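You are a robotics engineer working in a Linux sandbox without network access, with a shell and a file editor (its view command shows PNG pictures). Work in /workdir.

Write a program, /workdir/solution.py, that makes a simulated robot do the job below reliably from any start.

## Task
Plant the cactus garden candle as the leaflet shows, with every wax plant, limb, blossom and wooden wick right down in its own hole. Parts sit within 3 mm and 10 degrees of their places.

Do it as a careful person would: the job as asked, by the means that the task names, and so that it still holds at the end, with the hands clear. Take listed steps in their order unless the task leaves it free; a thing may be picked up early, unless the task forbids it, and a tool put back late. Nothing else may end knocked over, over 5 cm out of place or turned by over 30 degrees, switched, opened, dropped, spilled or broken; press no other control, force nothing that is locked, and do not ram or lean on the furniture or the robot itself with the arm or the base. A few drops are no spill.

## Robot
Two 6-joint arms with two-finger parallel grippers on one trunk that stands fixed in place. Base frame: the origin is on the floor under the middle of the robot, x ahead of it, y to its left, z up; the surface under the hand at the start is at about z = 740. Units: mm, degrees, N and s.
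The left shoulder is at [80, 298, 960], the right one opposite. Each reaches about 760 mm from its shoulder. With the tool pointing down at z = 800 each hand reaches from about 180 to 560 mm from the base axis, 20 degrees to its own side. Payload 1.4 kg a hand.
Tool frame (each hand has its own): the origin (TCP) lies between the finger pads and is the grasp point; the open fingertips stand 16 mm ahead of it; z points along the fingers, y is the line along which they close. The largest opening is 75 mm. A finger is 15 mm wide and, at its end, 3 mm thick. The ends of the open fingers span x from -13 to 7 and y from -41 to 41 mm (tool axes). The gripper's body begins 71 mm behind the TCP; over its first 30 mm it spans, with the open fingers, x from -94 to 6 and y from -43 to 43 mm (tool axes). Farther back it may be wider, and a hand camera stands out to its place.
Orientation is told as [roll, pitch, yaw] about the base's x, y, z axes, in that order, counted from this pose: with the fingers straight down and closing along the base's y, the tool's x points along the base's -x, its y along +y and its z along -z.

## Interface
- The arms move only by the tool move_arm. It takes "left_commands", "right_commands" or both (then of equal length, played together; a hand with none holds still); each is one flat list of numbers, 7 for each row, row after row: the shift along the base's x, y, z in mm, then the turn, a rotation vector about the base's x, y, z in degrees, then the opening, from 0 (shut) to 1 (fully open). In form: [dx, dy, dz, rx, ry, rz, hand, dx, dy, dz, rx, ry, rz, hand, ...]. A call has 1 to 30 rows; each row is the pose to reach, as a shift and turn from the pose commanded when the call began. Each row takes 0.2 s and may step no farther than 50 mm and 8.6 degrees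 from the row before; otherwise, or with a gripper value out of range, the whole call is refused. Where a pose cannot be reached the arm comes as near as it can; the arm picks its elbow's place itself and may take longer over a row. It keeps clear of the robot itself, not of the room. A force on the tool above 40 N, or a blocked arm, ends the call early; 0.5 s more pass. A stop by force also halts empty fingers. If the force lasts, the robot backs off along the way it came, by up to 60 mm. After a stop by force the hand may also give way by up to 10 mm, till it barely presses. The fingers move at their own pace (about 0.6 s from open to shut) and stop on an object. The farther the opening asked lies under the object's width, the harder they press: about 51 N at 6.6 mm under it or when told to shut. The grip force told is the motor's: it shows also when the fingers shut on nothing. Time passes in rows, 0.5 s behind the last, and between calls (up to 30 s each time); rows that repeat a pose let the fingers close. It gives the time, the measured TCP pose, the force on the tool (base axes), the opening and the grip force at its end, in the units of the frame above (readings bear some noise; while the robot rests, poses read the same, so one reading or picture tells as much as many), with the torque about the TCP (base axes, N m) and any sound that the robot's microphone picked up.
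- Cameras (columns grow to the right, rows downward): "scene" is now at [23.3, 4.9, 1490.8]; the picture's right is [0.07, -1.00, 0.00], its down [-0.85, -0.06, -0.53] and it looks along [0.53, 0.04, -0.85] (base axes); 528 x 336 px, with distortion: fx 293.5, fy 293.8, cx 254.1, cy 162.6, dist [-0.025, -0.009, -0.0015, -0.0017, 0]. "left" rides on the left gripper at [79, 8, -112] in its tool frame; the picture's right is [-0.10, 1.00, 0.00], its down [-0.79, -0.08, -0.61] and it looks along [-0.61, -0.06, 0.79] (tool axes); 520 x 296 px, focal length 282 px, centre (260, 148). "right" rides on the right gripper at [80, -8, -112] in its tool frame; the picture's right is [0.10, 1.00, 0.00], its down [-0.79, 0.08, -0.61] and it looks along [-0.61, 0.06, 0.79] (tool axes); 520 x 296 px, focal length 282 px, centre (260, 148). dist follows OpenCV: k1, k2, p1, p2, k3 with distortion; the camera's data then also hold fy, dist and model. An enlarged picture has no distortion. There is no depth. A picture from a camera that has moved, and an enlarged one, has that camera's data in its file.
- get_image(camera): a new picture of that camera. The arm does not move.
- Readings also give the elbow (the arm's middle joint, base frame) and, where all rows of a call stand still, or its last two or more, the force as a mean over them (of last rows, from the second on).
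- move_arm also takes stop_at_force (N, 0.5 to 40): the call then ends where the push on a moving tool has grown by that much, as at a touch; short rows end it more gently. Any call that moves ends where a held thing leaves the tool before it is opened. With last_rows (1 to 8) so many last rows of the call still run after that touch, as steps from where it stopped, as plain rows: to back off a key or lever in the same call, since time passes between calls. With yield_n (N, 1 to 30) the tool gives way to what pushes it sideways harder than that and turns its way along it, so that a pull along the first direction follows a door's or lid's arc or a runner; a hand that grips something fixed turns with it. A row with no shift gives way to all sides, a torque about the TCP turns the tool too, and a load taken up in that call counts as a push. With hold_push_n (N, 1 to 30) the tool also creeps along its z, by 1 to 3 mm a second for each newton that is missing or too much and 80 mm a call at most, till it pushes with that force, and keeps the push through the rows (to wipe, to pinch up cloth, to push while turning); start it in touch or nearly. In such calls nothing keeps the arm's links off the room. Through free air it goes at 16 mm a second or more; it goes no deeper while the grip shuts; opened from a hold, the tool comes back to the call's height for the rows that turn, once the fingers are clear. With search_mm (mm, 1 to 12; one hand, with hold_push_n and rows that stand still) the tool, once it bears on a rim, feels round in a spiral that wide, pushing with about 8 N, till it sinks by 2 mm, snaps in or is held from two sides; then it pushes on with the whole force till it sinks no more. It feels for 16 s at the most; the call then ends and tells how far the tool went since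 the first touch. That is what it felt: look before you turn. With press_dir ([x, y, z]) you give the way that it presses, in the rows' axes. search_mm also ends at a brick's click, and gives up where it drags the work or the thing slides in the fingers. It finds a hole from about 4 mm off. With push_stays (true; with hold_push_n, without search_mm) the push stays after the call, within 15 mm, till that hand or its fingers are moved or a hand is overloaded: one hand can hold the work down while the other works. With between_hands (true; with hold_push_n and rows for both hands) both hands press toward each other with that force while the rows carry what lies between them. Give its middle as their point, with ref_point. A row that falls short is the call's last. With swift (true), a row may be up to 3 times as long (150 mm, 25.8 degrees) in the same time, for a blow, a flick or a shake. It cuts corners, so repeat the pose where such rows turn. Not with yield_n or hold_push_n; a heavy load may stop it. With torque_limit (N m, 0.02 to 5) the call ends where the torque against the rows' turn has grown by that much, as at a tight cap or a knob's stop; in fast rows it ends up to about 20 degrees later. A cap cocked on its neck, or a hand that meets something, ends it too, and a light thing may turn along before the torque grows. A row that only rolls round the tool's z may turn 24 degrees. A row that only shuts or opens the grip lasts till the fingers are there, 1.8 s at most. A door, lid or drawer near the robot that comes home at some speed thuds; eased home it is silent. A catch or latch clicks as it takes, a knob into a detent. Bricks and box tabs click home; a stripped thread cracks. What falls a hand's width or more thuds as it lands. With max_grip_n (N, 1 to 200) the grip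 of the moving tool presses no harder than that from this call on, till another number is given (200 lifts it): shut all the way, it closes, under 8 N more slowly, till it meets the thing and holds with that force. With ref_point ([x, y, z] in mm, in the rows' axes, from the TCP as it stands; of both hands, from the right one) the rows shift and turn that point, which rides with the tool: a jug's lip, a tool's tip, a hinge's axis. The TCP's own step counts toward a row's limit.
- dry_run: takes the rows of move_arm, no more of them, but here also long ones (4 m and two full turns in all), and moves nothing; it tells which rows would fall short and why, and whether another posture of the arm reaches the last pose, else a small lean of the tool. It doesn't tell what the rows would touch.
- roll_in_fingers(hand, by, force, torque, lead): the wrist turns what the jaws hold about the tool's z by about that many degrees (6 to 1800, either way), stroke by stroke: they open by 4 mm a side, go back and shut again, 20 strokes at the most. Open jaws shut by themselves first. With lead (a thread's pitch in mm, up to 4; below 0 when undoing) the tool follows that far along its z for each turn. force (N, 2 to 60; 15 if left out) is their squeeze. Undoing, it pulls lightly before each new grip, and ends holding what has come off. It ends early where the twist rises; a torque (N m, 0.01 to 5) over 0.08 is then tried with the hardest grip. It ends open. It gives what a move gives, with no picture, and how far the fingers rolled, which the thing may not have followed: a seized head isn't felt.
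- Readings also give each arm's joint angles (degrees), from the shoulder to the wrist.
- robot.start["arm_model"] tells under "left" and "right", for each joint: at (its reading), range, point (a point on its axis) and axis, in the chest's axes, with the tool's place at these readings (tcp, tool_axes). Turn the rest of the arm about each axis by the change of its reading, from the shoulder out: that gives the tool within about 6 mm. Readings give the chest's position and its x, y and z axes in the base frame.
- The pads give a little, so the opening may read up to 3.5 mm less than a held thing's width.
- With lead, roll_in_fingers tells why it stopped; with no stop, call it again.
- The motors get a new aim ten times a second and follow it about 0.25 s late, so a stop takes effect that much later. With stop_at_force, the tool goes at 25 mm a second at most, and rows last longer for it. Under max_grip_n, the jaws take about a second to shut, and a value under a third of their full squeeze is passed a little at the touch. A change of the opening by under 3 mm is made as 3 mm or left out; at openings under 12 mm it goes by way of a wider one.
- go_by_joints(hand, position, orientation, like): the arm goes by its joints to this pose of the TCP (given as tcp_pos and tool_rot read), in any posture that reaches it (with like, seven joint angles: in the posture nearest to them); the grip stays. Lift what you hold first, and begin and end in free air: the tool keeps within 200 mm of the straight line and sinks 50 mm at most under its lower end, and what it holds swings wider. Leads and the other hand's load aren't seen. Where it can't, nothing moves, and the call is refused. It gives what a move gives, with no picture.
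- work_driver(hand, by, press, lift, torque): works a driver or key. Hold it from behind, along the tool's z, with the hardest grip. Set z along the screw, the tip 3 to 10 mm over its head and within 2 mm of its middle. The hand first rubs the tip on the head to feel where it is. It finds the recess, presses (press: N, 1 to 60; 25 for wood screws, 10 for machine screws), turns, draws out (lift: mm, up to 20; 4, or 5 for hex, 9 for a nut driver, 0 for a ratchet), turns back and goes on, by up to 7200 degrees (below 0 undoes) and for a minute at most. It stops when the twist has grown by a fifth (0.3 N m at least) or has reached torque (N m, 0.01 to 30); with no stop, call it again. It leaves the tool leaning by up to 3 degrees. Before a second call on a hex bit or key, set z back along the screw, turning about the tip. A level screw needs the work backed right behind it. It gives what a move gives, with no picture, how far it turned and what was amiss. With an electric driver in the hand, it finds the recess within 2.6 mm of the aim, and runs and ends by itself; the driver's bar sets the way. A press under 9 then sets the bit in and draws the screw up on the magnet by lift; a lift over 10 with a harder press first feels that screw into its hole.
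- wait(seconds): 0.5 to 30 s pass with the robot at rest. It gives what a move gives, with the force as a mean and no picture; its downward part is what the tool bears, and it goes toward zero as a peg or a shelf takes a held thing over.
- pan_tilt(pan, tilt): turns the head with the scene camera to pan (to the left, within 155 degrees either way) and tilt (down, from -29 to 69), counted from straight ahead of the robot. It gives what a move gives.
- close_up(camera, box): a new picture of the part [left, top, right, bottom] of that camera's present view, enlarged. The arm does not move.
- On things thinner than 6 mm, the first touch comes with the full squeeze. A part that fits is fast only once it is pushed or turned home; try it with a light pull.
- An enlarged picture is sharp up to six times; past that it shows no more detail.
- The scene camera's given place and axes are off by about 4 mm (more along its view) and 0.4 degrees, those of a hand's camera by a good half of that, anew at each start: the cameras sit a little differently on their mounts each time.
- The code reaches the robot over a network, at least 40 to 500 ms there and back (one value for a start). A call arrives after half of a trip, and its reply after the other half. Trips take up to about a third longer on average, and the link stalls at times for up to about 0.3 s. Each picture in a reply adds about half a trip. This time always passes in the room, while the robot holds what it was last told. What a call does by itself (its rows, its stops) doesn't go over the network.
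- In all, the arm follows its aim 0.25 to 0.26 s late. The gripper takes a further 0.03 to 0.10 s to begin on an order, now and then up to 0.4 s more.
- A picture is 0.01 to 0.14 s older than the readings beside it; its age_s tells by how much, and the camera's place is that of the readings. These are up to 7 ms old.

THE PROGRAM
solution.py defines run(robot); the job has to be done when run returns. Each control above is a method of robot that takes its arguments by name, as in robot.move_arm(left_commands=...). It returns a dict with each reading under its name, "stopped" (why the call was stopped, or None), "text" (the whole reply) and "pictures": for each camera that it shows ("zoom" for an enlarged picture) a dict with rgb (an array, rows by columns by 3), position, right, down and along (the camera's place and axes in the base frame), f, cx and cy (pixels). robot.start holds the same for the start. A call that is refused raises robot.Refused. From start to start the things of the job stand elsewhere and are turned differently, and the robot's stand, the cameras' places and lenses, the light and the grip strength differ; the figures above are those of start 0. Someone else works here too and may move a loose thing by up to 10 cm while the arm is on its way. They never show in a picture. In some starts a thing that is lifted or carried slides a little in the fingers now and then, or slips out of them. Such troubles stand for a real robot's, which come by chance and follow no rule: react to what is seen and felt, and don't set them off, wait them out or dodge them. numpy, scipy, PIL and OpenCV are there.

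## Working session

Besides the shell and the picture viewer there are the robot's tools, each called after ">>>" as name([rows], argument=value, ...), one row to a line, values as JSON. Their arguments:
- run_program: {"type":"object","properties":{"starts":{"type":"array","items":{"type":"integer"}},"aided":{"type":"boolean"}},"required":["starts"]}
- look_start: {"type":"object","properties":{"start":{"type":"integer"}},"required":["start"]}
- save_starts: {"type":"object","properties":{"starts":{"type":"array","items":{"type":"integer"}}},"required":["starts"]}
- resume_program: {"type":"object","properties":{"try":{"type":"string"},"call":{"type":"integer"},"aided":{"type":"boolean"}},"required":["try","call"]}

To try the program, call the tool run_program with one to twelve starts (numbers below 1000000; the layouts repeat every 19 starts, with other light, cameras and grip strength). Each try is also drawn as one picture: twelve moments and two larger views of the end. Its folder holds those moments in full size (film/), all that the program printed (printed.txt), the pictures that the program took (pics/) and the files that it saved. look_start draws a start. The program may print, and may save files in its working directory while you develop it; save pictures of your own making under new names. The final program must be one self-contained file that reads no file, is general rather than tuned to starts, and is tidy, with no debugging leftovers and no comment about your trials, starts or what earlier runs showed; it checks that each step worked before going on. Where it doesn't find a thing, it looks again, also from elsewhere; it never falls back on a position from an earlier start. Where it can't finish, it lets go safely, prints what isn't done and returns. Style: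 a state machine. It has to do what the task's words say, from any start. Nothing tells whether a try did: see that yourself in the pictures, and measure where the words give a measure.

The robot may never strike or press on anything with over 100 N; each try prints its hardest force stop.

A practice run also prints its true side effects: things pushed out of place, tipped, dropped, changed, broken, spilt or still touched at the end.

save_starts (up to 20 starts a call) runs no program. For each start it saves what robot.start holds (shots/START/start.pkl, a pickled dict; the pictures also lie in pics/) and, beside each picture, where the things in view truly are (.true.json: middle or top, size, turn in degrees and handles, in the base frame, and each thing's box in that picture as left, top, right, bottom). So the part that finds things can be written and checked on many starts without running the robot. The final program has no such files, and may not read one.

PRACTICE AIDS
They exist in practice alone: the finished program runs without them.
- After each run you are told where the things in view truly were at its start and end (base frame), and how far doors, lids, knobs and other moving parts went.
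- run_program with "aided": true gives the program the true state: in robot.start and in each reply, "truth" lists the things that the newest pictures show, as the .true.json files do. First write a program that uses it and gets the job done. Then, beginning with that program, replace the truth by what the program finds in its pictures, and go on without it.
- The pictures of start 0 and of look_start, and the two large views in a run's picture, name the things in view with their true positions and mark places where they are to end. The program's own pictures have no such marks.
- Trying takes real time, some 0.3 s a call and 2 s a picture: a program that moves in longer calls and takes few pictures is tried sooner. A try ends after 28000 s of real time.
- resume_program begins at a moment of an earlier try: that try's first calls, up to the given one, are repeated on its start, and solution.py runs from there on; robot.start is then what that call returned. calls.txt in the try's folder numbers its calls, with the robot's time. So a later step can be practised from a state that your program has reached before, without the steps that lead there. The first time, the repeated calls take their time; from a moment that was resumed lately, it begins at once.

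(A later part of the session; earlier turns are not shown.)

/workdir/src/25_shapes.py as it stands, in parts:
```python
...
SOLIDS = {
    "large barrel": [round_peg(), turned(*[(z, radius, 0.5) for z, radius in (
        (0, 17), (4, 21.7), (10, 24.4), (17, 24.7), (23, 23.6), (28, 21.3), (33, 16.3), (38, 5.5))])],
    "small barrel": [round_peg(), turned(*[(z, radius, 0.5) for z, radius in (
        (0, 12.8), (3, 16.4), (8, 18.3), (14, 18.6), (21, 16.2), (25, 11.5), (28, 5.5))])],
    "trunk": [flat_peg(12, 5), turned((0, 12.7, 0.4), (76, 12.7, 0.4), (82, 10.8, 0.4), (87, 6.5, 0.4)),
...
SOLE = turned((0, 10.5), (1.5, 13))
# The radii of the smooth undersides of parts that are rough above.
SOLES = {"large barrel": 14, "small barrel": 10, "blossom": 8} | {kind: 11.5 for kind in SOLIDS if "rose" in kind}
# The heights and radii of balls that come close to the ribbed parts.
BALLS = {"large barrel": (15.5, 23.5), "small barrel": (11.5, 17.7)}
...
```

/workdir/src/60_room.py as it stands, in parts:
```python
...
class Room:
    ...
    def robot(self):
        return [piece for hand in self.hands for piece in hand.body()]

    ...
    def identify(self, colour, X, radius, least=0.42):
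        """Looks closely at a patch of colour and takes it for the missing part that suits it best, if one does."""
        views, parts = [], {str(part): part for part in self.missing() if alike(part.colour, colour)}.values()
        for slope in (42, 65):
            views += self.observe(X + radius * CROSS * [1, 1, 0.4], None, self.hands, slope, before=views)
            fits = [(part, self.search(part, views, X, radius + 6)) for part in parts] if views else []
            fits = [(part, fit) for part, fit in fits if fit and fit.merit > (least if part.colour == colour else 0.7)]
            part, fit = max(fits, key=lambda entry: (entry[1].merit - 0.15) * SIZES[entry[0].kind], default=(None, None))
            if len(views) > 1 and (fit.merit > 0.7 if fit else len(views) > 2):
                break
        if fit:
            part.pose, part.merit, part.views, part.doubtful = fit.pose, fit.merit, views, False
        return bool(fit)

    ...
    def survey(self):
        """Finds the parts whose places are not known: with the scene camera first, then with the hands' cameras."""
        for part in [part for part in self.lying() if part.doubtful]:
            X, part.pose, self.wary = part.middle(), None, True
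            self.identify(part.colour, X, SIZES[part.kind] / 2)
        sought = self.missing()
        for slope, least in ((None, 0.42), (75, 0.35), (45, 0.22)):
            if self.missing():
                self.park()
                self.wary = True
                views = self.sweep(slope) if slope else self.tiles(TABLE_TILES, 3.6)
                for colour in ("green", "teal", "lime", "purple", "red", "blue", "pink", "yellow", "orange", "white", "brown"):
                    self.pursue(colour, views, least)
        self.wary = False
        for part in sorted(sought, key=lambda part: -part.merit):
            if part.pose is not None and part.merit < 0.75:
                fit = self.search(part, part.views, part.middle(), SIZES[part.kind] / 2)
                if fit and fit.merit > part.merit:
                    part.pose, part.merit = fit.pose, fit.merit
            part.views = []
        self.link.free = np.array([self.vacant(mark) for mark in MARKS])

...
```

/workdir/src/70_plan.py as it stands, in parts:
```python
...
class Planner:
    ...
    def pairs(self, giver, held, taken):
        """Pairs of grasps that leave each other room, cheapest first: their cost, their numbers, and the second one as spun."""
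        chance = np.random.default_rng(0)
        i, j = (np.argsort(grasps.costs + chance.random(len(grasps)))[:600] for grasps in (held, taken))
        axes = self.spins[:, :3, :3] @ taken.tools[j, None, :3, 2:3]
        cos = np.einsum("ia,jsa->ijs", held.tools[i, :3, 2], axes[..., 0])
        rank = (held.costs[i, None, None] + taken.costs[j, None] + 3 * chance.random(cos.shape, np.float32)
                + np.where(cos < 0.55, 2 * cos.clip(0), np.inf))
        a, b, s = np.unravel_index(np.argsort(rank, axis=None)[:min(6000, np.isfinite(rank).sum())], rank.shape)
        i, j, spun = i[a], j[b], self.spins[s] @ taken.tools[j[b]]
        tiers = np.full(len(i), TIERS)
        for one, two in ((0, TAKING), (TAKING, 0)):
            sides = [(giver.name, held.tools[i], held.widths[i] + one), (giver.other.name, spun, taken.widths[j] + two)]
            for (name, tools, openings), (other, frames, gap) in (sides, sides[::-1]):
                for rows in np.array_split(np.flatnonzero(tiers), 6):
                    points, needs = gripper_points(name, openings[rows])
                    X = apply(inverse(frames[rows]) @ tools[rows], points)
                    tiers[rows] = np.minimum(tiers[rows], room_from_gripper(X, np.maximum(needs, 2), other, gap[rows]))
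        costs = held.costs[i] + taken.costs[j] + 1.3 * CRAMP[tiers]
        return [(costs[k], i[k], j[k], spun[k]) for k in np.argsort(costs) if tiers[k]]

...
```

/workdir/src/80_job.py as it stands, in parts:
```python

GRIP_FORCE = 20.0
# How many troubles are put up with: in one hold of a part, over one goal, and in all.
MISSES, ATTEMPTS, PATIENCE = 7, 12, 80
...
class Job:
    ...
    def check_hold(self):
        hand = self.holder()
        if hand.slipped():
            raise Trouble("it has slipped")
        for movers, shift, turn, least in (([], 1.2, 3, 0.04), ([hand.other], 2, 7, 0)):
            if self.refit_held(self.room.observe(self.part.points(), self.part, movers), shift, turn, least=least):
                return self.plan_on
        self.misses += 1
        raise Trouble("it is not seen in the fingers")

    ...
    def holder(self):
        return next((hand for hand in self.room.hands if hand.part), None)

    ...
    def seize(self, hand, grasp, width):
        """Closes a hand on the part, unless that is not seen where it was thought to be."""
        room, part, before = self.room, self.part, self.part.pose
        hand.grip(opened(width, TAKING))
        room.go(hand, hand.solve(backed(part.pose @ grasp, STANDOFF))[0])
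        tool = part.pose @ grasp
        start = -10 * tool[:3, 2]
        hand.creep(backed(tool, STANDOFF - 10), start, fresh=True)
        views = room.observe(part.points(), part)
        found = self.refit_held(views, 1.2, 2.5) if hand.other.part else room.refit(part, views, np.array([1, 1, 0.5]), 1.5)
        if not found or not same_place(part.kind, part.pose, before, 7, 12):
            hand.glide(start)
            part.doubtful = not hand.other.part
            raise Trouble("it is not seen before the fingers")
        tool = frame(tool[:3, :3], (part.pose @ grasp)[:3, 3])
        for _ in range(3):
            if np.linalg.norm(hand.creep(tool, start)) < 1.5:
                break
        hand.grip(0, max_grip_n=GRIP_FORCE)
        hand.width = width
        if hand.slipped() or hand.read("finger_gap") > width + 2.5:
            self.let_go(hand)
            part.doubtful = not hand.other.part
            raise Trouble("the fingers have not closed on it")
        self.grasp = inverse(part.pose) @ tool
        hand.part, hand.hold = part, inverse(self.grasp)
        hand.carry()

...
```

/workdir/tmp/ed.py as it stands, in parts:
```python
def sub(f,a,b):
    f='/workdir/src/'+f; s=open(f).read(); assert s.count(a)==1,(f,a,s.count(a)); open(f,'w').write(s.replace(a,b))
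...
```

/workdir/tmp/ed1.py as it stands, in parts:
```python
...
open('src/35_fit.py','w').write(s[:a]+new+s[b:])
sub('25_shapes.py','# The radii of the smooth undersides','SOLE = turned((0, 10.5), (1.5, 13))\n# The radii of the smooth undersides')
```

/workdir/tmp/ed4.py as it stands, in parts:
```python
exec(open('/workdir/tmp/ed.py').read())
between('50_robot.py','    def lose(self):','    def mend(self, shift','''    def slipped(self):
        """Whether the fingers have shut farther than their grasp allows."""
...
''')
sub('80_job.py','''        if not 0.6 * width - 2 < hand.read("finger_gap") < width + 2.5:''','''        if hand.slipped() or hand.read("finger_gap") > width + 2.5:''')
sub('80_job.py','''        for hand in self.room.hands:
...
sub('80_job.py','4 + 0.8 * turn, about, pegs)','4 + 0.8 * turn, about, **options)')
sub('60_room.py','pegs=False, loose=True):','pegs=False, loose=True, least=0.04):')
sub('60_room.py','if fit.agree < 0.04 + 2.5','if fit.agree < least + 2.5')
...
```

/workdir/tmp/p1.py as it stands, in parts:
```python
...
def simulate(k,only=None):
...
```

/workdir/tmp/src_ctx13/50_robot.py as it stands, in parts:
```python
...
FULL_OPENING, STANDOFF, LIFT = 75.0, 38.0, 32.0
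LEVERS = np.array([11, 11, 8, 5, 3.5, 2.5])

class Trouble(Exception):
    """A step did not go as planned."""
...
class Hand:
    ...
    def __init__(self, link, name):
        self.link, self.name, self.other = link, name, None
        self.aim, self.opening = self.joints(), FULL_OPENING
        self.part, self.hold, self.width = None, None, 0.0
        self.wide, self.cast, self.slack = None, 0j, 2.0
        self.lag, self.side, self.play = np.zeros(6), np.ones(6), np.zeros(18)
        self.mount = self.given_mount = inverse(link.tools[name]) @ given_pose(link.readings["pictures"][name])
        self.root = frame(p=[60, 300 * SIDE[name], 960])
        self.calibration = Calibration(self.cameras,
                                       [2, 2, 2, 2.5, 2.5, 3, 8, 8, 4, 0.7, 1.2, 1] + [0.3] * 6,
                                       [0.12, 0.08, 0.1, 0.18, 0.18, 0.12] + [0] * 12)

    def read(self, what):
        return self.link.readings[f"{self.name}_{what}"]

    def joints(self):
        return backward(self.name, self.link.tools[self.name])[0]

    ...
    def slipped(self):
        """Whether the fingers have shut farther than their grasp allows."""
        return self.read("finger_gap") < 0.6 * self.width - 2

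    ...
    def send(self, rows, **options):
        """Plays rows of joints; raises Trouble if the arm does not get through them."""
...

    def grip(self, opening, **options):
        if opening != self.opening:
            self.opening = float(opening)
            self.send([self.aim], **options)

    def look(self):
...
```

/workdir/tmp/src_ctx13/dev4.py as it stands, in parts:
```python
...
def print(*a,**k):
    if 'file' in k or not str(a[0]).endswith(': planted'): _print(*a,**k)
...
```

>>> resume_program(try="046_start97", call=1214)

```text
start 97: the program ran to its end; ended at 1735 s after 1 calls; force stops 0; side effects: garden orange is still touched; picture: runs/050_start97/film.png
truly, at the start (base frame, mm): large barrel cactus middle [553.0, 280.0, 777.0], turned -90.0 degrees; tall cactus trunk middle [553.0, 355.0, 802.0], turned 0.0 degrees; small barrel cactus middle [566.0, 470.0, 767.0], turned -131.0 degrees; large cactus pad middle [553.0, -120.0, 785.0], turned 0.0 degrees; cactus arm middle [604.0, -150.0, 769.0], turned 155.0 degrees; cactus arm middle [419.0, -113.0, 769.0], turned 134.0 degrees; small cactus pad middle [458.0, 275.0, 774.0], turned -90.0 degrees; small cactus pad middle [458.0, 350.0, 774.0], turned -90.0 degrees; pink blossom middle [413.0, 401.0, 760.0], turned -36.0 degrees; yellow blossom middle [415.0, -170.0, 760.0], turned 177.0 degrees; orange blossom middle [508.0, -192.0, 760.0], turned 46.0 degrees; purple rosette middle [396.0, -53.0, 763.0], turned 121.0 degrees; green rosette middle [355.0, 379.0, 760.0], turned 18.0 degrees; red rosette middle [313.0, 475.0, 763.0], turned -75.0 degrees; blue rosette middle [301.0, 287.0, 762.0], turned 26.0 degrees; white rosette middle [289.0, -59.0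, 753.0], turned 54.0 degrees
truly, at the end (base frame, mm): large barrel cactus middle [538.0, 178.0, 797.0], turned -121.0 degrees; tall cactus trunk middle [543.0, 85.0, 822.0], turned -88.0 degrees; small barrel cactus middle [481.0, 100.0, 792.0], turned -160.0 degrees; large cactus pad middle [543.0, -14.0, 805.0], turned -90.0 degrees; cactus arm middle [544.0, 53.0, 848.0], turned 169.0 degrees; cactus arm middle [542.0, 117.0, 836.0], turned 121.0 degrees; small cactus pad middle [543.0, -32.0, 847.0], turned -89.0 degrees; small cactus pad middle [542.0, 5.0, 848.0], turned 90.0 degrees; pink blossom middle [538.0, 178.0, 823.0], turned -59.0 degrees; yellow blossom middle [543.0, 85.0, 872.0], turned -133.0 degrees; orange blossom middle [369.0, 69.0, 904.0], turned 170.0 degrees; red rosette middle [479.0, 52.0, 788.0], turned -161.0 degrees; blue rosette middle [479.0, 9.0, 787.0], turned -116.0 degrees; white rosette middle [479.0, -34.0, 787.0], turned -46.0 degrees; wooden wick middle [515.0, 32.0, 789.0], turned -90.0 degrees; beige work board middle [453.0, 80.0, 751.0], turned -90.0 degrees
14 {'t': 1734.9, 'left_finger_gap': 20.0, 'left_gripper_force': 11.9, 'right_finger_gap': 19.8, 'right_gripper_force': 16.4}
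```

```bash
cd /workdir; grep -h "closed" runs/04[46]*/trace.txt | awk '{print int($4)}' | sort -n | uniq -c; for d in runs/04[46]_*; do echo $d $(grep -h "closed" $d/trace.txt | awk '{s+=$4;n++} END{print s/n}') $(awk '/^pick/{p=$5" "$6" "$7} /^hand_over/{printf "%s; ",p}' $d/trace.txt); done; cat > solution.py <<'EOF'
def run(robot):
    def show(tag,r): print(tag,{k:r[k] for k in r if 'gap' in k or 'gripper_force' in k or k=='t'})
    for f in (26,32):
        show(f,robot.move_arm(right_commands=[0,0,0,0,0,0,0]*5,max_grip_n=f))
EOF
```

```text
     10 0
     43 15
    203 16
    116 17
     18 18
     19 19
      5 20
      4 21
      3 22
      5 23
      2 24
      3 25
      1 26
      1 28
      1 31
      3 32
      5 33
      4 34
      2 35
      1 40
      1 56
      1 57
runs/044_start101 18.3333 green trunk left; lime large pad; lime large pad; lime large pad; lime large pad; lime small pad; lime small pad; pink blossom left;
runs/044_start78 18.7368 orange blossom right;
runs/044_start80 18.445
runs/044_start83 17.8263 green trunk left; purple leafy rosette; purple leafy rosette;
runs/044_start85 15.2783 green trunk left; red rose right;
runs/044_start87 16.6087 green trunk left; lime large pad; lime large pad; white pale rosette;
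runs/044_start88 18.8762
runs/044_start90 16.3034 green trunk left; lime large pad; lime large pad; red rose left; yellow blossom right; yellow blossom right;
runs/044_start92 15.476 green trunk left; lime large pad; lime large pad; lime large pad;
runs/044_start93 17.0958 teal small barrel; blue plump rosette; blue plump rosette; pink blossom left;
runs/046_start100 16.75
runs/046_start102 18.6652 green trunk left; purple leafy rosette; purple leafy rosette; green arm right;
runs/046_start103 18.9481 green large barrel; green trunk right; lime large pad; lime large pad; green plump rosette; green plump rosette; blue plump rosette;
runs/046_start104 18.045 green trunk left;
runs/046_start105 17.6609 green trunk left; lime large pad; lime large pad;
runs/046_start95 17.3115 green trunk left; lime large pad; orange blossom left; orange blossom left;
runs/046_start96 17.0467 green trunk left; lime large pad; lime large pad; teal small barrel; lime small pad; lime small pad;
runs/046_start97 18.7619 yellow blossom left; yellow blossom left; orange blossom right;
runs/046_start98 17.804 green large barrel; green trunk left; lime large pad; lime large pad; teal small barrel;
runs/046_start99 18.4952
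```

>>> resume_program(try="046_start97", call=1214)

```text
start 97: the program ran to its end; ended at 1736 s after 2 calls; force stops 0; side effects: garden orange broken; garden orange is still touched; picture: runs/051_start97/film.png
truly, at the start (base frame, mm): large barrel cactus middle [553.0, 280.0, 777.0], turned -90.0 degrees; tall cactus trunk middle [553.0, 355.0, 802.0], turned 0.0 degrees; small barrel cactus middle [566.0, 470.0, 767.0], turned -131.0 degrees; large cactus pad middle [553.0, -120.0, 785.0], turned 0.0 degrees; cactus arm middle [604.0, -150.0, 769.0], turned 155.0 degrees; cactus arm middle [419.0, -113.0, 769.0], turned 134.0 degrees; small cactus pad middle [458.0, 275.0, 774.0], turned -90.0 degrees; small cactus pad middle [458.0, 350.0, 774.0], turned -90.0 degrees; pink blossom middle [413.0, 401.0, 760.0], turned -36.0 degrees; yellow blossom middle [415.0, -170.0, 760.0], turned 177.0 degrees; orange blossom middle [508.0, -192.0, 760.0], turned 46.0 degrees; purple rosette middle [396.0, -53.0, 763.0], turned 121.0 degrees; green rosette middle [355.0, 379.0, 760.0], turned 18.0 degrees; red rosette middle [313.0, 475.0, 763.0], turned -75.0 degrees; blue rosette middle [301.0, 287.0, 762.0], turned 26.0 degrees; white rosette middle [289.0, -59.0, 753.0], turned 54.0 degrees
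truly, at the end (base frame, mm): large barrel cactus middle [538.0, 178.0, 797.0], turned -121.0 degrees; tall cactus trunk middle [543.0, 85.0, 822.0], turned -88.0 degrees; small barrel cactus middle [481.0, 100.0, 792.0], turned -160.0 degrees; large cactus pad middle [543.0, -14.0, 805.0], turned -90.0 degrees; cactus arm middle [544.0, 53.0, 848.0], turned 169.0 degrees; cactus arm middle [542.0, 117.0, 836.0], turned 121.0 degrees; small cactus pad middle [543.0, -32.0, 847.0], turned -89.0 degrees; small cactus pad middle [542.0, 5.0, 848.0], turned 90.0 degrees; pink blossom middle [538.0, 178.0, 823.0], turned -59.0 degrees; yellow blossom middle [543.0, 85.0, 872.0], turned -133.0 degrees; orange blossom middle [369.0, 69.0, 904.0], turned 170.0 degrees; red rosette middle [479.0, 52.0, 788.0], turned -161.0 degrees; blue rosette middle [479.0, 9.0, 787.0], turned -116.0 degrees; white rosette middle [479.0, -34.0, 787.0], turned -46.0 degrees; wooden wick middle [515.0, 32.0, 789.0], turned -90.0 degrees; beige work board middle [453.0, 80.0, 751.0], turned -90.0 degrees
26 {'t': 1734.6, 'left_finger_gap': 29.0, 'left_gripper_force': 0.0, 'right_finger_gap': 19.4, 'right_gripper_force': 22.1}
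32 {'t': 1736.3, 'left_finger_gap': 29.0, 'left_gripper_force': 0.1, 'right_finger_gap': 17.2, 'right_gripper_force': 30.0}
```

```bash
cd /workdir; for d in runs/03[0-9]_* runs/04[0-6]_*; do [ -f $d/trace.txt ] && awk -v d=$d '/^pick/{p=$5" "$6" "$7; s="pick"; for(i=1;i<=NF;i++) if($i=="w") w=$(i+1)} /^hand_over/{s="pass"; w=$NF} /closed/{ if (p !~ /wick/ && ($4>19.5 || w<9)) print d,p,s,"w",w,"gap",$3,"F",$4}' $d/trace.txt; done | sed 's/runs.//' | head -70; echo; cat runs/04[46]*/trace.txt | awk '/^pick/{p=$5" "$6} /closed/{if (p ~ /wick/) printf "%s/%s ",$3,$4}'
```

```text
030_start9 lime small pad pick w 10 gap 8.9 F 35.0
031_start20 lime small pad pick w 10 gap 9.2 F 33.3
031_start22 lime small pad pick w 10 gap 9.2 F 34.5
031_start24 lime small pad pick w 10 gap 9.0 F 35.5
031_start25 lime small pad pick w 10 gap 9.2 F 20.4
031_start25 lime small pad pass w 10 gap 8.6 F 36.5
031_start25 lime small pad pass w 10 gap 9.2 F 21.8
031_start25 lime small pad pass w 10 gap 8.8 F 34.5
031_start25 lime small pad pass w 10 gap 8.4 F 40.1
031_start25 lime small pad pass w 10 gap 8.8 F 23.8
031_start25 lime small pad pass w 10 gap 8.8 F 35.0
031_start29 white pale rosette pick w 31 gap 0.0 F 44.5
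031_start29 white pale rosette pick w 31 gap fingers F have
031_start31 lime small pad pick w 10 gap 9.4 F 19.8
031_start31 lime small pad pick w 10 gap 9.0 F 32.8
031_start32 lime large pad pass w 48 gap 46.3 F 19.9
031_start32 teal small barrel pick w 37 gap 34.8 F 19.9
031_start32 green arm right pick w 17 gap 15.7 F 19.8
031_start32 lime small pad pass w 10 gap 8.9 F 29.9
034_start0 lime large pad pick w 14 gap 13.9 F 19.9
034_start0 lime small pad pick w 24 gap 22.1 F 20.2
034_start0 lime small pad pass w 24 gap 21.4 F 19.7
034_start0 lime large pad pick w 48 gap 45.9 F 20.2
034_start2 lime small pad pick w 10 gap 8.8 F 34.3
034_start2 lime small pad pick w 10 gap 9.2 F 33.6
034_start8 lime large pad pass w 14 gap 13.6 F 19.8
035_start38 purple leafy rosette pick w 31 gap 27.7 F 19.6
035_start38 lime small pad pick w 10 gap 9.0 F 26.6
035_start38 lime small pad pick w 24 gap 21.8 F 19.8
035_start38 lime small pad pass w 10 gap 9.2 F 26.4
035_start38 lime large pad pass w 14 gap 13.9 F 20.4
035_start38 lime small pad pick w 24 gap 21.8 F 19.6
035_start38 pink blossom left pick w 22 gap 20.4 F 19.6
035_start38 lime small pad pick w 24 gap 19.7 F 20.0
035_start38 lime small pad pass w 10 gap 9.0 F 32.5
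035_start38 lime small pad pass w 10 gap 9.0 F 30.7
035_start38 lime small pad pick w 10 gap 9.0 F 32.5
035_start38 lime small pad pick w 24 gap 21.6 F 19.7
035_start45 lime small pad pick w 10 gap 9.0 F 35.6
035_start45 lime small pad pick w 10 gap 7.8 F 40.6
035_start46 teal small barrel pick w 37 gap 34.8 F 20.4
035_start46 purple leafy rosette pick w 31 gap 28.1 F 19.9
035_start46 blue plump rosette pick w 31 gap 28.1 F 19.6
035_start46 lime small pad pick w 24 gap 21.8 F 19.7
035_start47 lime small pad pick w 10 gap 9.0 F 32.7
035_start49 lime small pad pick w 10 gap 9.0 F 32.6
035_start54 lime small pad pick w 10 gap 9.0 F 34.6
036_start0 green trunk left pick w 53 gap 52.1 F 30.1
036_start0 green trunk left pass w 25 gap 24.4 F 30.2
036_start0 lime large pad pick w 48 gap 46.9 F 30.8
036_start0 lime small pad pick w 10 gap 8.9 F 32.2
036_start0 lime small pad pick w 24 gap 21.4 F 30.1
036_start0 lime small pad pick w 24 gap 20.8 F 30.0
036_start0 lime small pad pick w 24 gap 22.1 F 29.8
036_start0 lime small pad pick w 24 gap 20.8 F 30.3
036_start0 lime small pad pick w 10 gap 8.9 F 33.0
036_start0 lime small pad pass w 24 gap fingers F have
036_start0 lime small pad pass w 24 gap 19.8 F 30.5
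036_start0 lime small pad pick w 24 gap 19.5 F 33.8
036_start0 lime small pad pick w 24 gap fingers F have
036_start0 lime small pad pick w 10 gap fingers F have
036_start1 lime small pad pass w 10 gap 9.0 F 31.3
036_start1 lime small pad pick w 10 gap 9.0 F 33.2
036_start10 green trunk left pick w 17 gap 16.3 F 31.2
036_start10 green trunk left pass w 25 gap 24.7 F 32.4
036_start10 lime large pad pick w 14 gap 13.7 F 36.8
036_start10 lime large pad pass w 14 gap 12.8 F 32.7
036_start10 lime large pad pass w 48 gap 46.3 F 33.7
036_start10 lime small pad pick w 10 gap 9.0 F 34.3
036_start10 lime small pad pick w 24 gap 20.9 F 34.0

11.2/25.5 10.8/24.0 0.5/56.6 11.2/16.9 11.0/17.0 11.0/17.7 11.2/20.7 11.5/17.1 11.6/18.6 11.2/16.5 11.1/24.6 11.1/16.5 11.0/23.3 11.0/17.0 11.0/21.8 11.0/16.0 11.2/21.3 11.2/17.5 11.0/17.7 11.0/22.9 11.2/23.7 11.0/18.1 11.1/17.3 11.1/19.3 11.0/23.8 11.3/23.4 11.2/18.6 11.2/16.1 11.4/17.9 11.1/20.2 11.0/26.3 11.0/23.7 0.6/57.3 11.0/17.3 11.1/17.5 11.1/25.0 11.2/17.7 11.2/22.1 
```

```bash
cd /workdir; for d in runs/02[2-9]_* runs/03[0-9]_* runs/04[0-6]_*; do [ -f $d/trace.txt ] && awk -v d=$d '/^pick/{p=$5" "$6" "$7; s="pick"; for(i=1;i<=NF;i++) if($i=="w") w=$(i+1)} /^hand_over/{s="pass"; w=$NF} /  closed/{ if (p ~ /blos|ros/ && ($4>21 || w<9)) print substr(d,6),substr(p,1,8),s,"w"w,$3,$4}' $d/trace.txt; done | tr '\n' ';'; echo; echo blossom passes;  for d in runs/03[0-9]_* runs/04[0-6]_*; do [ -f $d/trace.txt ] && awk -v d=$d '/^pick/{p=$5" "$6" "$7; s="pick"; for(i=1;i<=NF;i++) if($i=="w") w=$(i+1)} /^hand_over/{s="pass"; w=$NF} /  closed/{ if (p ~ /blos/ && s=="pass") print substr(d,6),substr(p,1,4),last,"->",$3,$4; last=$3" "$4}' $d/trace.txt; done | tr '\n' ';'
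```

```text
031_start29 white pa pick w31 0.0 44.5;
blossom passes
031_start24 pink 20.6 16.8 -> 20.2 16.0;031_start25 pink 20.4 16.9 -> 20.4 17.6;031_start32 pink 20.5 16.7 -> 19.8 16.3;035_start38 yell 20.2 18.4 -> 20.4 15.9;035_start38 yell 20.4 15.9 -> 20.2 19.0;035_start40 oran 20.3 17.5 -> 20.7 16.4;035_start46 oran 20.4 18.5 -> 20.7 17.6;035_start46 oran 20.7 17.6 -> 20.4 19.5;035_start55 pink 20.0 16.2 -> 20.8 15.2;035_start55 yell 20.5 15.9 -> 20.8 15.7;038_start62 pink 20.2 16.9 -> 20.4 16.0;038_start63 pink 20.7 17.9 -> 20.5 17.6;038_start63 oran 20.7 17.8 -> 20.0 16.5;038_start67 yell 20.5 16.1 -> 20.5 16.4;038_start67 yell 20.5 16.4 -> 20.2 16.3;039_start76 yell 19.4 18.9 -> 21.5 18.3;039_start81 pink 20.4 16.2 -> 20.4 16.7;039_start82 yell 20.5 17.2 -> 20.5 16.3;039_start82 pink 20.9 15.5 -> 20.2 17.0;039_start86 pink 20.0 16.7 -> 20.4 15.9;039_start91 oran 20.5 16.1 -> 20.4 15.8;044_start101 pink 20.6 16.2 -> 20.6 15.6;044_start78 oran 20.8 17.0 -> 20.8 16.8;044_start90 yell 20.6 17.1 -> 20.4 17.0;044_start90 yell 20.4 17.0 -> 20.4 17.0;044_start93 pink 20.6 16.2 -> 20.6 15.9;046_start95 oran 20.2 18.5 -> 20.2 17.8;046_start95 oran 20.2 17.8 -> 20.2 19.1;046_start97 yell 20.2 16.3 -> 20.8 16.9;046_start97 yell 20.8 16.9 -> 20.2 16.3;046_start97 oran 20.6 16.5 -> 19.4 16.3;
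```

```bash
cd /workdir; cat > solution.py <<'EOF'
def run(robot):
    def show(tag,r): print(tag,{k:r[k] for k in r if 'gap' in k or 'gripper_force' in k or k=='t'},[ (t['name'],t.get('middle')) for t in r.get('truth',[]) if 'orange' in str(t.get('name'))])
    show('ease',robot.move_arm(right_commands=[0,0,0,0,0,0,0],max_grip_n=11))
    show('close',robot.move_arm(left_commands=[0,0,0,0,0,0,0],max_grip_n=11))
    show('open',robot.move_arm(right_commands=[0,0,0,0,0,0,0.45]))
    show('firm',robot.move_arm(left_commands=[0,0,0,0,0,0,0],max_grip_n=20))
    show('wait',robot.wait(seconds=1))
    show('pic',robot.get_image(camera='left'))
EOF
```

```text
(no output)
```

>>> resume_program(try="046_start97", call=1214, aided=true)

```text
start 97: the program ran to its end; ended at 1741 s after 6 calls; force stops 0; side effects: garden orange is still touched; picture: runs/052_start97/film.png
truly, at the start (base frame, mm): large barrel cactus middle [553.0, 280.0, 777.0], turned -90.0 degrees; tall cactus trunk middle [553.0, 355.0, 802.0], turned 0.0 degrees; small barrel cactus middle [566.0, 470.0, 767.0], turned -131.0 degrees; large cactus pad middle [553.0, -120.0, 785.0], turned 0.0 degrees; cactus arm middle [604.0, -150.0, 769.0], turned 155.0 degrees; cactus arm middle [419.0, -113.0, 769.0], turned 134.0 degrees; small cactus pad middle [458.0, 275.0, 774.0], turned -90.0 degrees; small cactus pad middle [458.0, 350.0, 774.0], turned -90.0 degrees; pink blossom middle [413.0, 401.0, 760.0], turned -36.0 degrees; yellow blossom middle [415.0, -170.0, 760.0], turned 177.0 degrees; orange blossom middle [508.0, -192.0, 760.0], turned 46.0 degrees; purple rosette middle [396.0, -53.0, 763.0], turned 121.0 degrees; green rosette middle [355.0, 379.0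, 760.0], turned 18.0 degrees; red rosette middle [313.0, 475.0, 763.0], turned -75.0 degrees; blue rosette middle [301.0, 287.0, 762.0], turned 26.0 degrees; white rosette middle [289.0, -59.0, 753.0], turned 54.0 degrees
truly, at the end (base frame, mm): large barrel cactus middle [538.0, 178.0, 797.0], turned -121.0 degrees; tall cactus trunk middle [543.0, 85.0, 822.0], turned -88.0 degrees; small barrel cactus middle [481.0, 100.0, 792.0], turned -160.0 degrees; large cactus pad middle [543.0, -14.0, 805.0], turned -90.0 degrees; cactus arm middle [544.0, 53.0, 848.0], turned 169.0 degrees; cactus arm middle [542.0, 117.0, 836.0], turned 121.0 degrees; small cactus pad middle [543.0, -32.0, 847.0], turned -89.0 degrees; small cactus pad middle [542.0, 5.0, 848.0], turned 90.0 degrees; pink blossom middle [538.0, 178.0, 823.0], turned -59.0 degrees; yellow blossom middle [543.0, 85.0, 872.0], turned -133.0 degrees; orange blossom middle [369.0, 69.0, 904.0], turned 170.0 degrees; red rosette middle [479.0, 52.0, 788.0], turned -161.0 degrees; blue rosette middle [479.0, 9.0, 787.0], turned -116.0 degrees; white rosette middle [479.0, -34.0, 787.0], turned -46.0 degrees; wooden wick middle [515.0, 32.0, 789.0], turned -90.0 degrees; beige work board middle [453.0, 80.0, 751.0], turned -90.0 degrees
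ease {'t': 1734.3, 'left_finger_gap': 29.0, 'left_gripper_force': 0.0, 'right_finger_gap': 20.6, 'right_gripper_force': 10.3} [('orange blossom', None)]
close {'t': 1735.9, 'left_finger_gap': 20.0, 'left_gripper_force': 14.1, 'right_finger_gap': 20.6, 'right_gripper_force': 11.1} [('orange blossom', None)]
open {'t': 1737.0, 'left_finger_gap': 20.0, 'left_gripper_force': 13.6, 'right_finger_gap': 33.6, 'right_gripper_force': 0.0} [('orange blossom', None)]
firm {'t': 1738.4, 'left_finger_gap': 20.0, 'left_gripper_force': 16.7, 'right_finger_gap': 33.6, 'right_gripper_force': 0.1} [('orange blossom', None)]
wait {'t': 1740.1, 'left_finger_gap': 20.0, 'left_gripper_force': 16.7, 'right_finger_gap': 33.6, 'right_gripper_force': 0.0} [('orange blossom', None)]
pic {} [('orange blossom', None)]
```

```bash
cd /workdir; export OMP_NUM_THREADS=1; sh build.sh; python tmp/p1.py 'blossom|rose|barrel' 2 5 2>&1 | tail -4; cat > tmp/x.py <<'EOF'
exec(open('/workdir/tmp/ed.py').read())
sub('50_robot.py','''    def grip(self, opening, **options):
        if opening != self.opening:
            self.opening = float(opening)
            self.send([self.aim], **options)
''','''    def grip(self, opening, force=GRIP_FORCE):
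        if (opening, force) != (self.opening, self.force):
            self.opening, self.force = float(opening), force
            self.send([self.aim], max_grip_n=force)
''')
sub('50_robot.py','''        self.aim, self.opening = self.joints(), FULL_OPENING
''','''        self.aim, self.opening, self.force = self.joints(), FULL_OPENING, GRIP_FORCE
''')
sub('50_robot.py','''LEVERS = np.array''','''# The squeeze in newtons of one hand, and of each of two hands on the same small part, whose petals bear the sum.
GRIP_FORCE, SHARED_GRIP_FORCE = 20.0, 11.0
LEVERS = np.array''')
sub('80_job.py','''GRIP_FORCE = 20.0
''','')
sub('80_job.py','''        hand.grip(0, max_grip_n=GRIP_FORCE)
''','''        force = SHARED_GRIP_FORCE if hand.other.part and part.kind in PETALLED else GRIP_FORCE
        if hand.other.part:
            hand.other.grip(0, force=force)
        hand.grip(0, force=force)
''')
sub('80_job.py','''        hand = self.holder()
        if hand.slipped():
            raise Trouble("it has slipped")
''','''        hand = self.holder()
        hand.grip(0)
        if hand.slipped():
            raise Trouble("it has slipped")
''')
sub('25_shapes.py','''# The radii of the smooth undersides of parts that are rough above.
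SOLES = {"large barrel": 14, "small barrel": 10, "blossom": 8} | {kind: 11.5 for kind in SOLIDS if "rose" in kind}
''','''PETALLED = [kind for kind in SOLIDS if "rose" in kind or kind == "blossom"]
# The radii of the smooth undersides of parts that are rough above.
SOLES = dict.fromkeys(PETALLED, 11.5) | {"blossom": 8, "large barrel": 14, "small barrel": 10}
''')
sub('70_plan.py','''        cos = np.einsum("ia,jsa->ijs", held.tools[i, :3, 2], axes[..., 0])
        rank = (held.costs[i, None, None] + taken.costs[j, None] + 3 * chance.random(cos.shape, np.float32)
                + np.where(cos < 0.55, 2 * cos.clip(0), np.inf))
        a, b, s = np.unravel_index(np.argsort(rank, axis=None)[:min(6000, np.isfinite(rank).sum())], rank.shape)
''','''        rank = np.empty((len(i), *axes.shape[:2]), np.float32)
        for row, k in zip(rank, i):
            cos = axes[..., 0] @ held.tools[k, :3, 2]
            row[:] = (held.costs[k] + taken.costs[j, None] + 3 * chance.random(cos.shape, np.float32)
                      + np.where(cos < 0.55, 2 * cos.clip(0), np.inf))
        count = min(6000, rank.size - 1)
        a, b, s = np.nonzero(rank < np.partition(rank, count, axis=None)[count] + 1e-4)
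''')
EOF
python tmp/x.py; sh build.sh; python tmp/unused.py;  python tmp/p1.py 'blossom|rose|barrel' 2 5 2>&1 | tail -4
```

```text
  def lean(T): return np.degrees(np.arccos(-T[2,2]))
2 -498 orange: 9.4 R1/w22 PASS w22>67 [2s]
5 -564 pink: 9.5 L8/w22 PASS w22>67 [1s]
mem 242.108
unused top run
undefined []
2596 lines; long: []
[(2321, 'print(f"{self.part or \'Getting ready\'}: {trouble}")'), (2326, 'print(f"Not done: the {goal.name} is not planted.")'), (2450, 'print(f"{self.part}: planted")')]
  def lean(T): return np.degrees(np.arccos(-T[2,2]))
2 -498 orange: 9.4 R1/w22 PASS w22>67 [2s]
5 -564 pink: 9.5 L8/w22 PASS w22>67 [1s]
mem 242.448
```

```bash
cd /workdir; export OMP_NUM_THREADS=1; cat > tmp/x3.py <<'EOF'
import sys,tracemalloc
__name__='x'
exec(open('tmp/p1.py').read())
tracemalloc.start(); P={}
def wrap(cls,name):
    f=getattr(cls,name)
    def g(*a,**k):
        tracemalloc.reset_peak(); b=tracemalloc.get_traced_memory()[0]; r=f(*a,**k); P[name]=max(P.get(name,0),(tracemalloc.get_traced_memory()[1]-b)>>20); return r
    setattr(cls,name,g)
for n in ('access','pairs','postures','meeting','laying'): wrap(Planner,n)
for k in (5,3): simulate(k,'.')
print(P,tracemalloc.get_traced_memory()[0]>>20)
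import resource; print('mem',resource.getrusage(0).ru_maxrss/1000)
EOF
python tmp/x3.py 2>&1 | tail -4; python - <<'EOF'
from PIL import Image; import glob,collections
print(collections.Counter(Image.open(f).size for f in glob.glob('/workdir/runs/046_start104/pics/*.png')))
EOF
```

```text
5 -564 large pad: 14.1 L61/w14 PASS w14>52 [1s]; pink: 9.5 L8/w22 PASS w22>67 [1s]
3 -619 large barrel: 15.0 L54/w50 PASS w50>60 [2s]; trunk: RESCUE 13.6 L39/w25 PASS w25>67 [3s]; large pad: 10.7 R38/w14 PASS w14 PASS w48>45 [3s]; small barrel: RESCUE 30.8 L66/w37 PASS w37>42 [3s]; small pad: 12.2 L0/w10>0 seat(-55,275) L61/w24>61 [6s]
{'access': 54, 'postures': 18, 'pairs': 49, 'meeting': 6} 5
mem 368.912
Counter({(520, 296): 512, (528, 335): 156, (528, 336): 2})
```

```bash
cd /workdir; cat > tmp/x.py <<'EOF'
exec(open('/workdir/tmp/ed.py').read())
sub('60_room.py','''            part.pose, part.merit, part.views, part.doubtful = fit.pose, fit.merit, views, False
''','''            part.pose, part.merit, part.doubtful = fit.pose, fit.merit, False
            part.views = views if fit.merit < 0.75 else []
''')
sub('60_room.py','''            if part.pose is not None and part.merit < 0.75:
''','''            if part.pose is not None and part.views:
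''')
EOF
python tmp/x.py; grep -n "\.views" src/[0-9]*.py; sh build.sh src/dev3.py src/dev4.py tmp/e.py; ls runs/046_start97/cp | sort -n | tail -8 | tr '\n' ' '; echo /workdir/runs/046_start97/cp/1202.pkl > tmp/resume.txt
```

```text
src/60_room.py:18:        self.pose, self.merit, self.views, self.doubtful = None, 0.0, [], False
src/60_room.py:310:            part.views = views if fit.merit < 0.75 else []
src/60_room.py:342:            if part.pose is not None and part.views:
src/60_room.py:343:                fit = self.search(part, part.views, part.middle(), SIZES[part.kind] / 2)
src/60_room.py:346:            part.views = []
1179.pkl 1187.pkl 1202.pkl 1224.pkl 1252.pkl 1261.pkl 1319.pkl 1326.pkl 
```

>>> resume_program(try="046_start97", call=1202)

```text
start 97: the program ran to its end; ended at 1838 s after 124 calls; force stops 0; side effects: none; picture: runs/053_start97/film.png
truly, at the start (base frame, mm): large barrel cactus middle [553.0, 280.0, 777.0], turned -90.0 degrees; tall cactus trunk middle [553.0, 355.0, 802.0], turned 0.0 degrees; small barrel cactus middle [566.0, 470.0, 767.0], turned -131.0 degrees; large cactus pad middle [553.0, -120.0, 785.0], turned 0.0 degrees; cactus arm middle [604.0, -150.0, 769.0], turned 155.0 degrees; cactus arm middle [419.0, -113.0, 769.0], turned 134.0 degrees; small cactus pad middle [458.0, 275.0, 774.0], turned -90.0 degrees; small cactus pad middle [458.0, 350.0, 774.0], turned -90.0 degrees; pink blossom middle [413.0, 401.0, 760.0], turned -36.0 degrees; yellow blossom middle [415.0, -170.0, 760.0], turned 177.0 degrees; orange blossom middle [508.0, -192.0, 760.0], turned 46.0 degrees; purple rosette middle [396.0, -53.0, 763.0], turned 121.0 degrees; green rosette middle [355.0, 379.0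, 760.0], turned 18.0 degrees; red rosette middle [313.0, 475.0, 763.0], turned -75.0 degrees; blue rosette middle [301.0, 287.0, 762.0], turned 26.0 degrees; white rosette middle [289.0, -59.0, 753.0], turned 54.0 degrees
truly, at the end (base frame, mm): large barrel cactus middle [538.0, 178.0, 797.0], turned -121.0 degrees; tall cactus trunk middle [543.0, 85.0, 822.0], turned -88.0 degrees; small barrel cactus middle [481.0, 100.0, 792.0], turned -160.0 degrees; large cactus pad middle [543.0, -14.0, 805.0], turned -90.0 degrees; cactus arm middle [544.0, 53.0, 848.0], turned 169.0 degrees; cactus arm middle [542.0, 117.0, 836.0], turned 121.0 degrees; small cactus pad middle [543.0, -32.0, 847.0], turned -89.0 degrees; small cactus pad middle [542.0, 5.0, 848.0], turned 90.0 degrees; pink blossom middle [538.0, 178.0, 823.0], turned -59.0 degrees; yellow blossom middle [543.0, 85.0, 872.0], turned -133.0 degrees; orange blossom middle [481.0, 100.0, 813.0], turned 43.0 degrees; purple rosette middle [478.0, 192.0, 788.0], turned 126.0 degrees; green rosette middle [479.0, 148.0, 787.0], turned 82.0 degrees; red rosette middle [479.0, 52.0, 788.0], turned -161.0 degrees; blue rosette middle [479.0, 9.0, 787.0], turned -116.0 degrees; white rosette middle [479.0, -34.0, 787.0], turned -46.0 degrees
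planted 18 missing [] real 1392 cpu 7 mem 165
```

```bash
cd /workdir; sh build.sh src/dev3.py src/dev4.py tmp/e.py; python -c "import ast;ast.parse(open('solution.py').read())"; free -m; ps aux --sort=-rss | head -5 | cut -c1-150
```

```text
               total        used        free      shared  buff/cache   available
Mem:            3984         368        3643          13         193        3616
Swap:              0           0           0
USER       PID %CPU %MEM    VSZ   RSS TTY      STAT START   TIME COMMAND
root         1  0.9  0.3  67472 15316 ?        S<Ll 04:16   9:03 /process_api --firecracker-init --addr 0.0.0.0:2024 --max-ws-buffer-size 32768 --bloc
agent    14272  0.0  0.1   7112  4232 ?        R    19:55   0:00 ps aux --sort=-rss
agent      444  0.0  0.0   6028  3488 ?        Ss   04:16   0:01 bash /dev/fd/3
```

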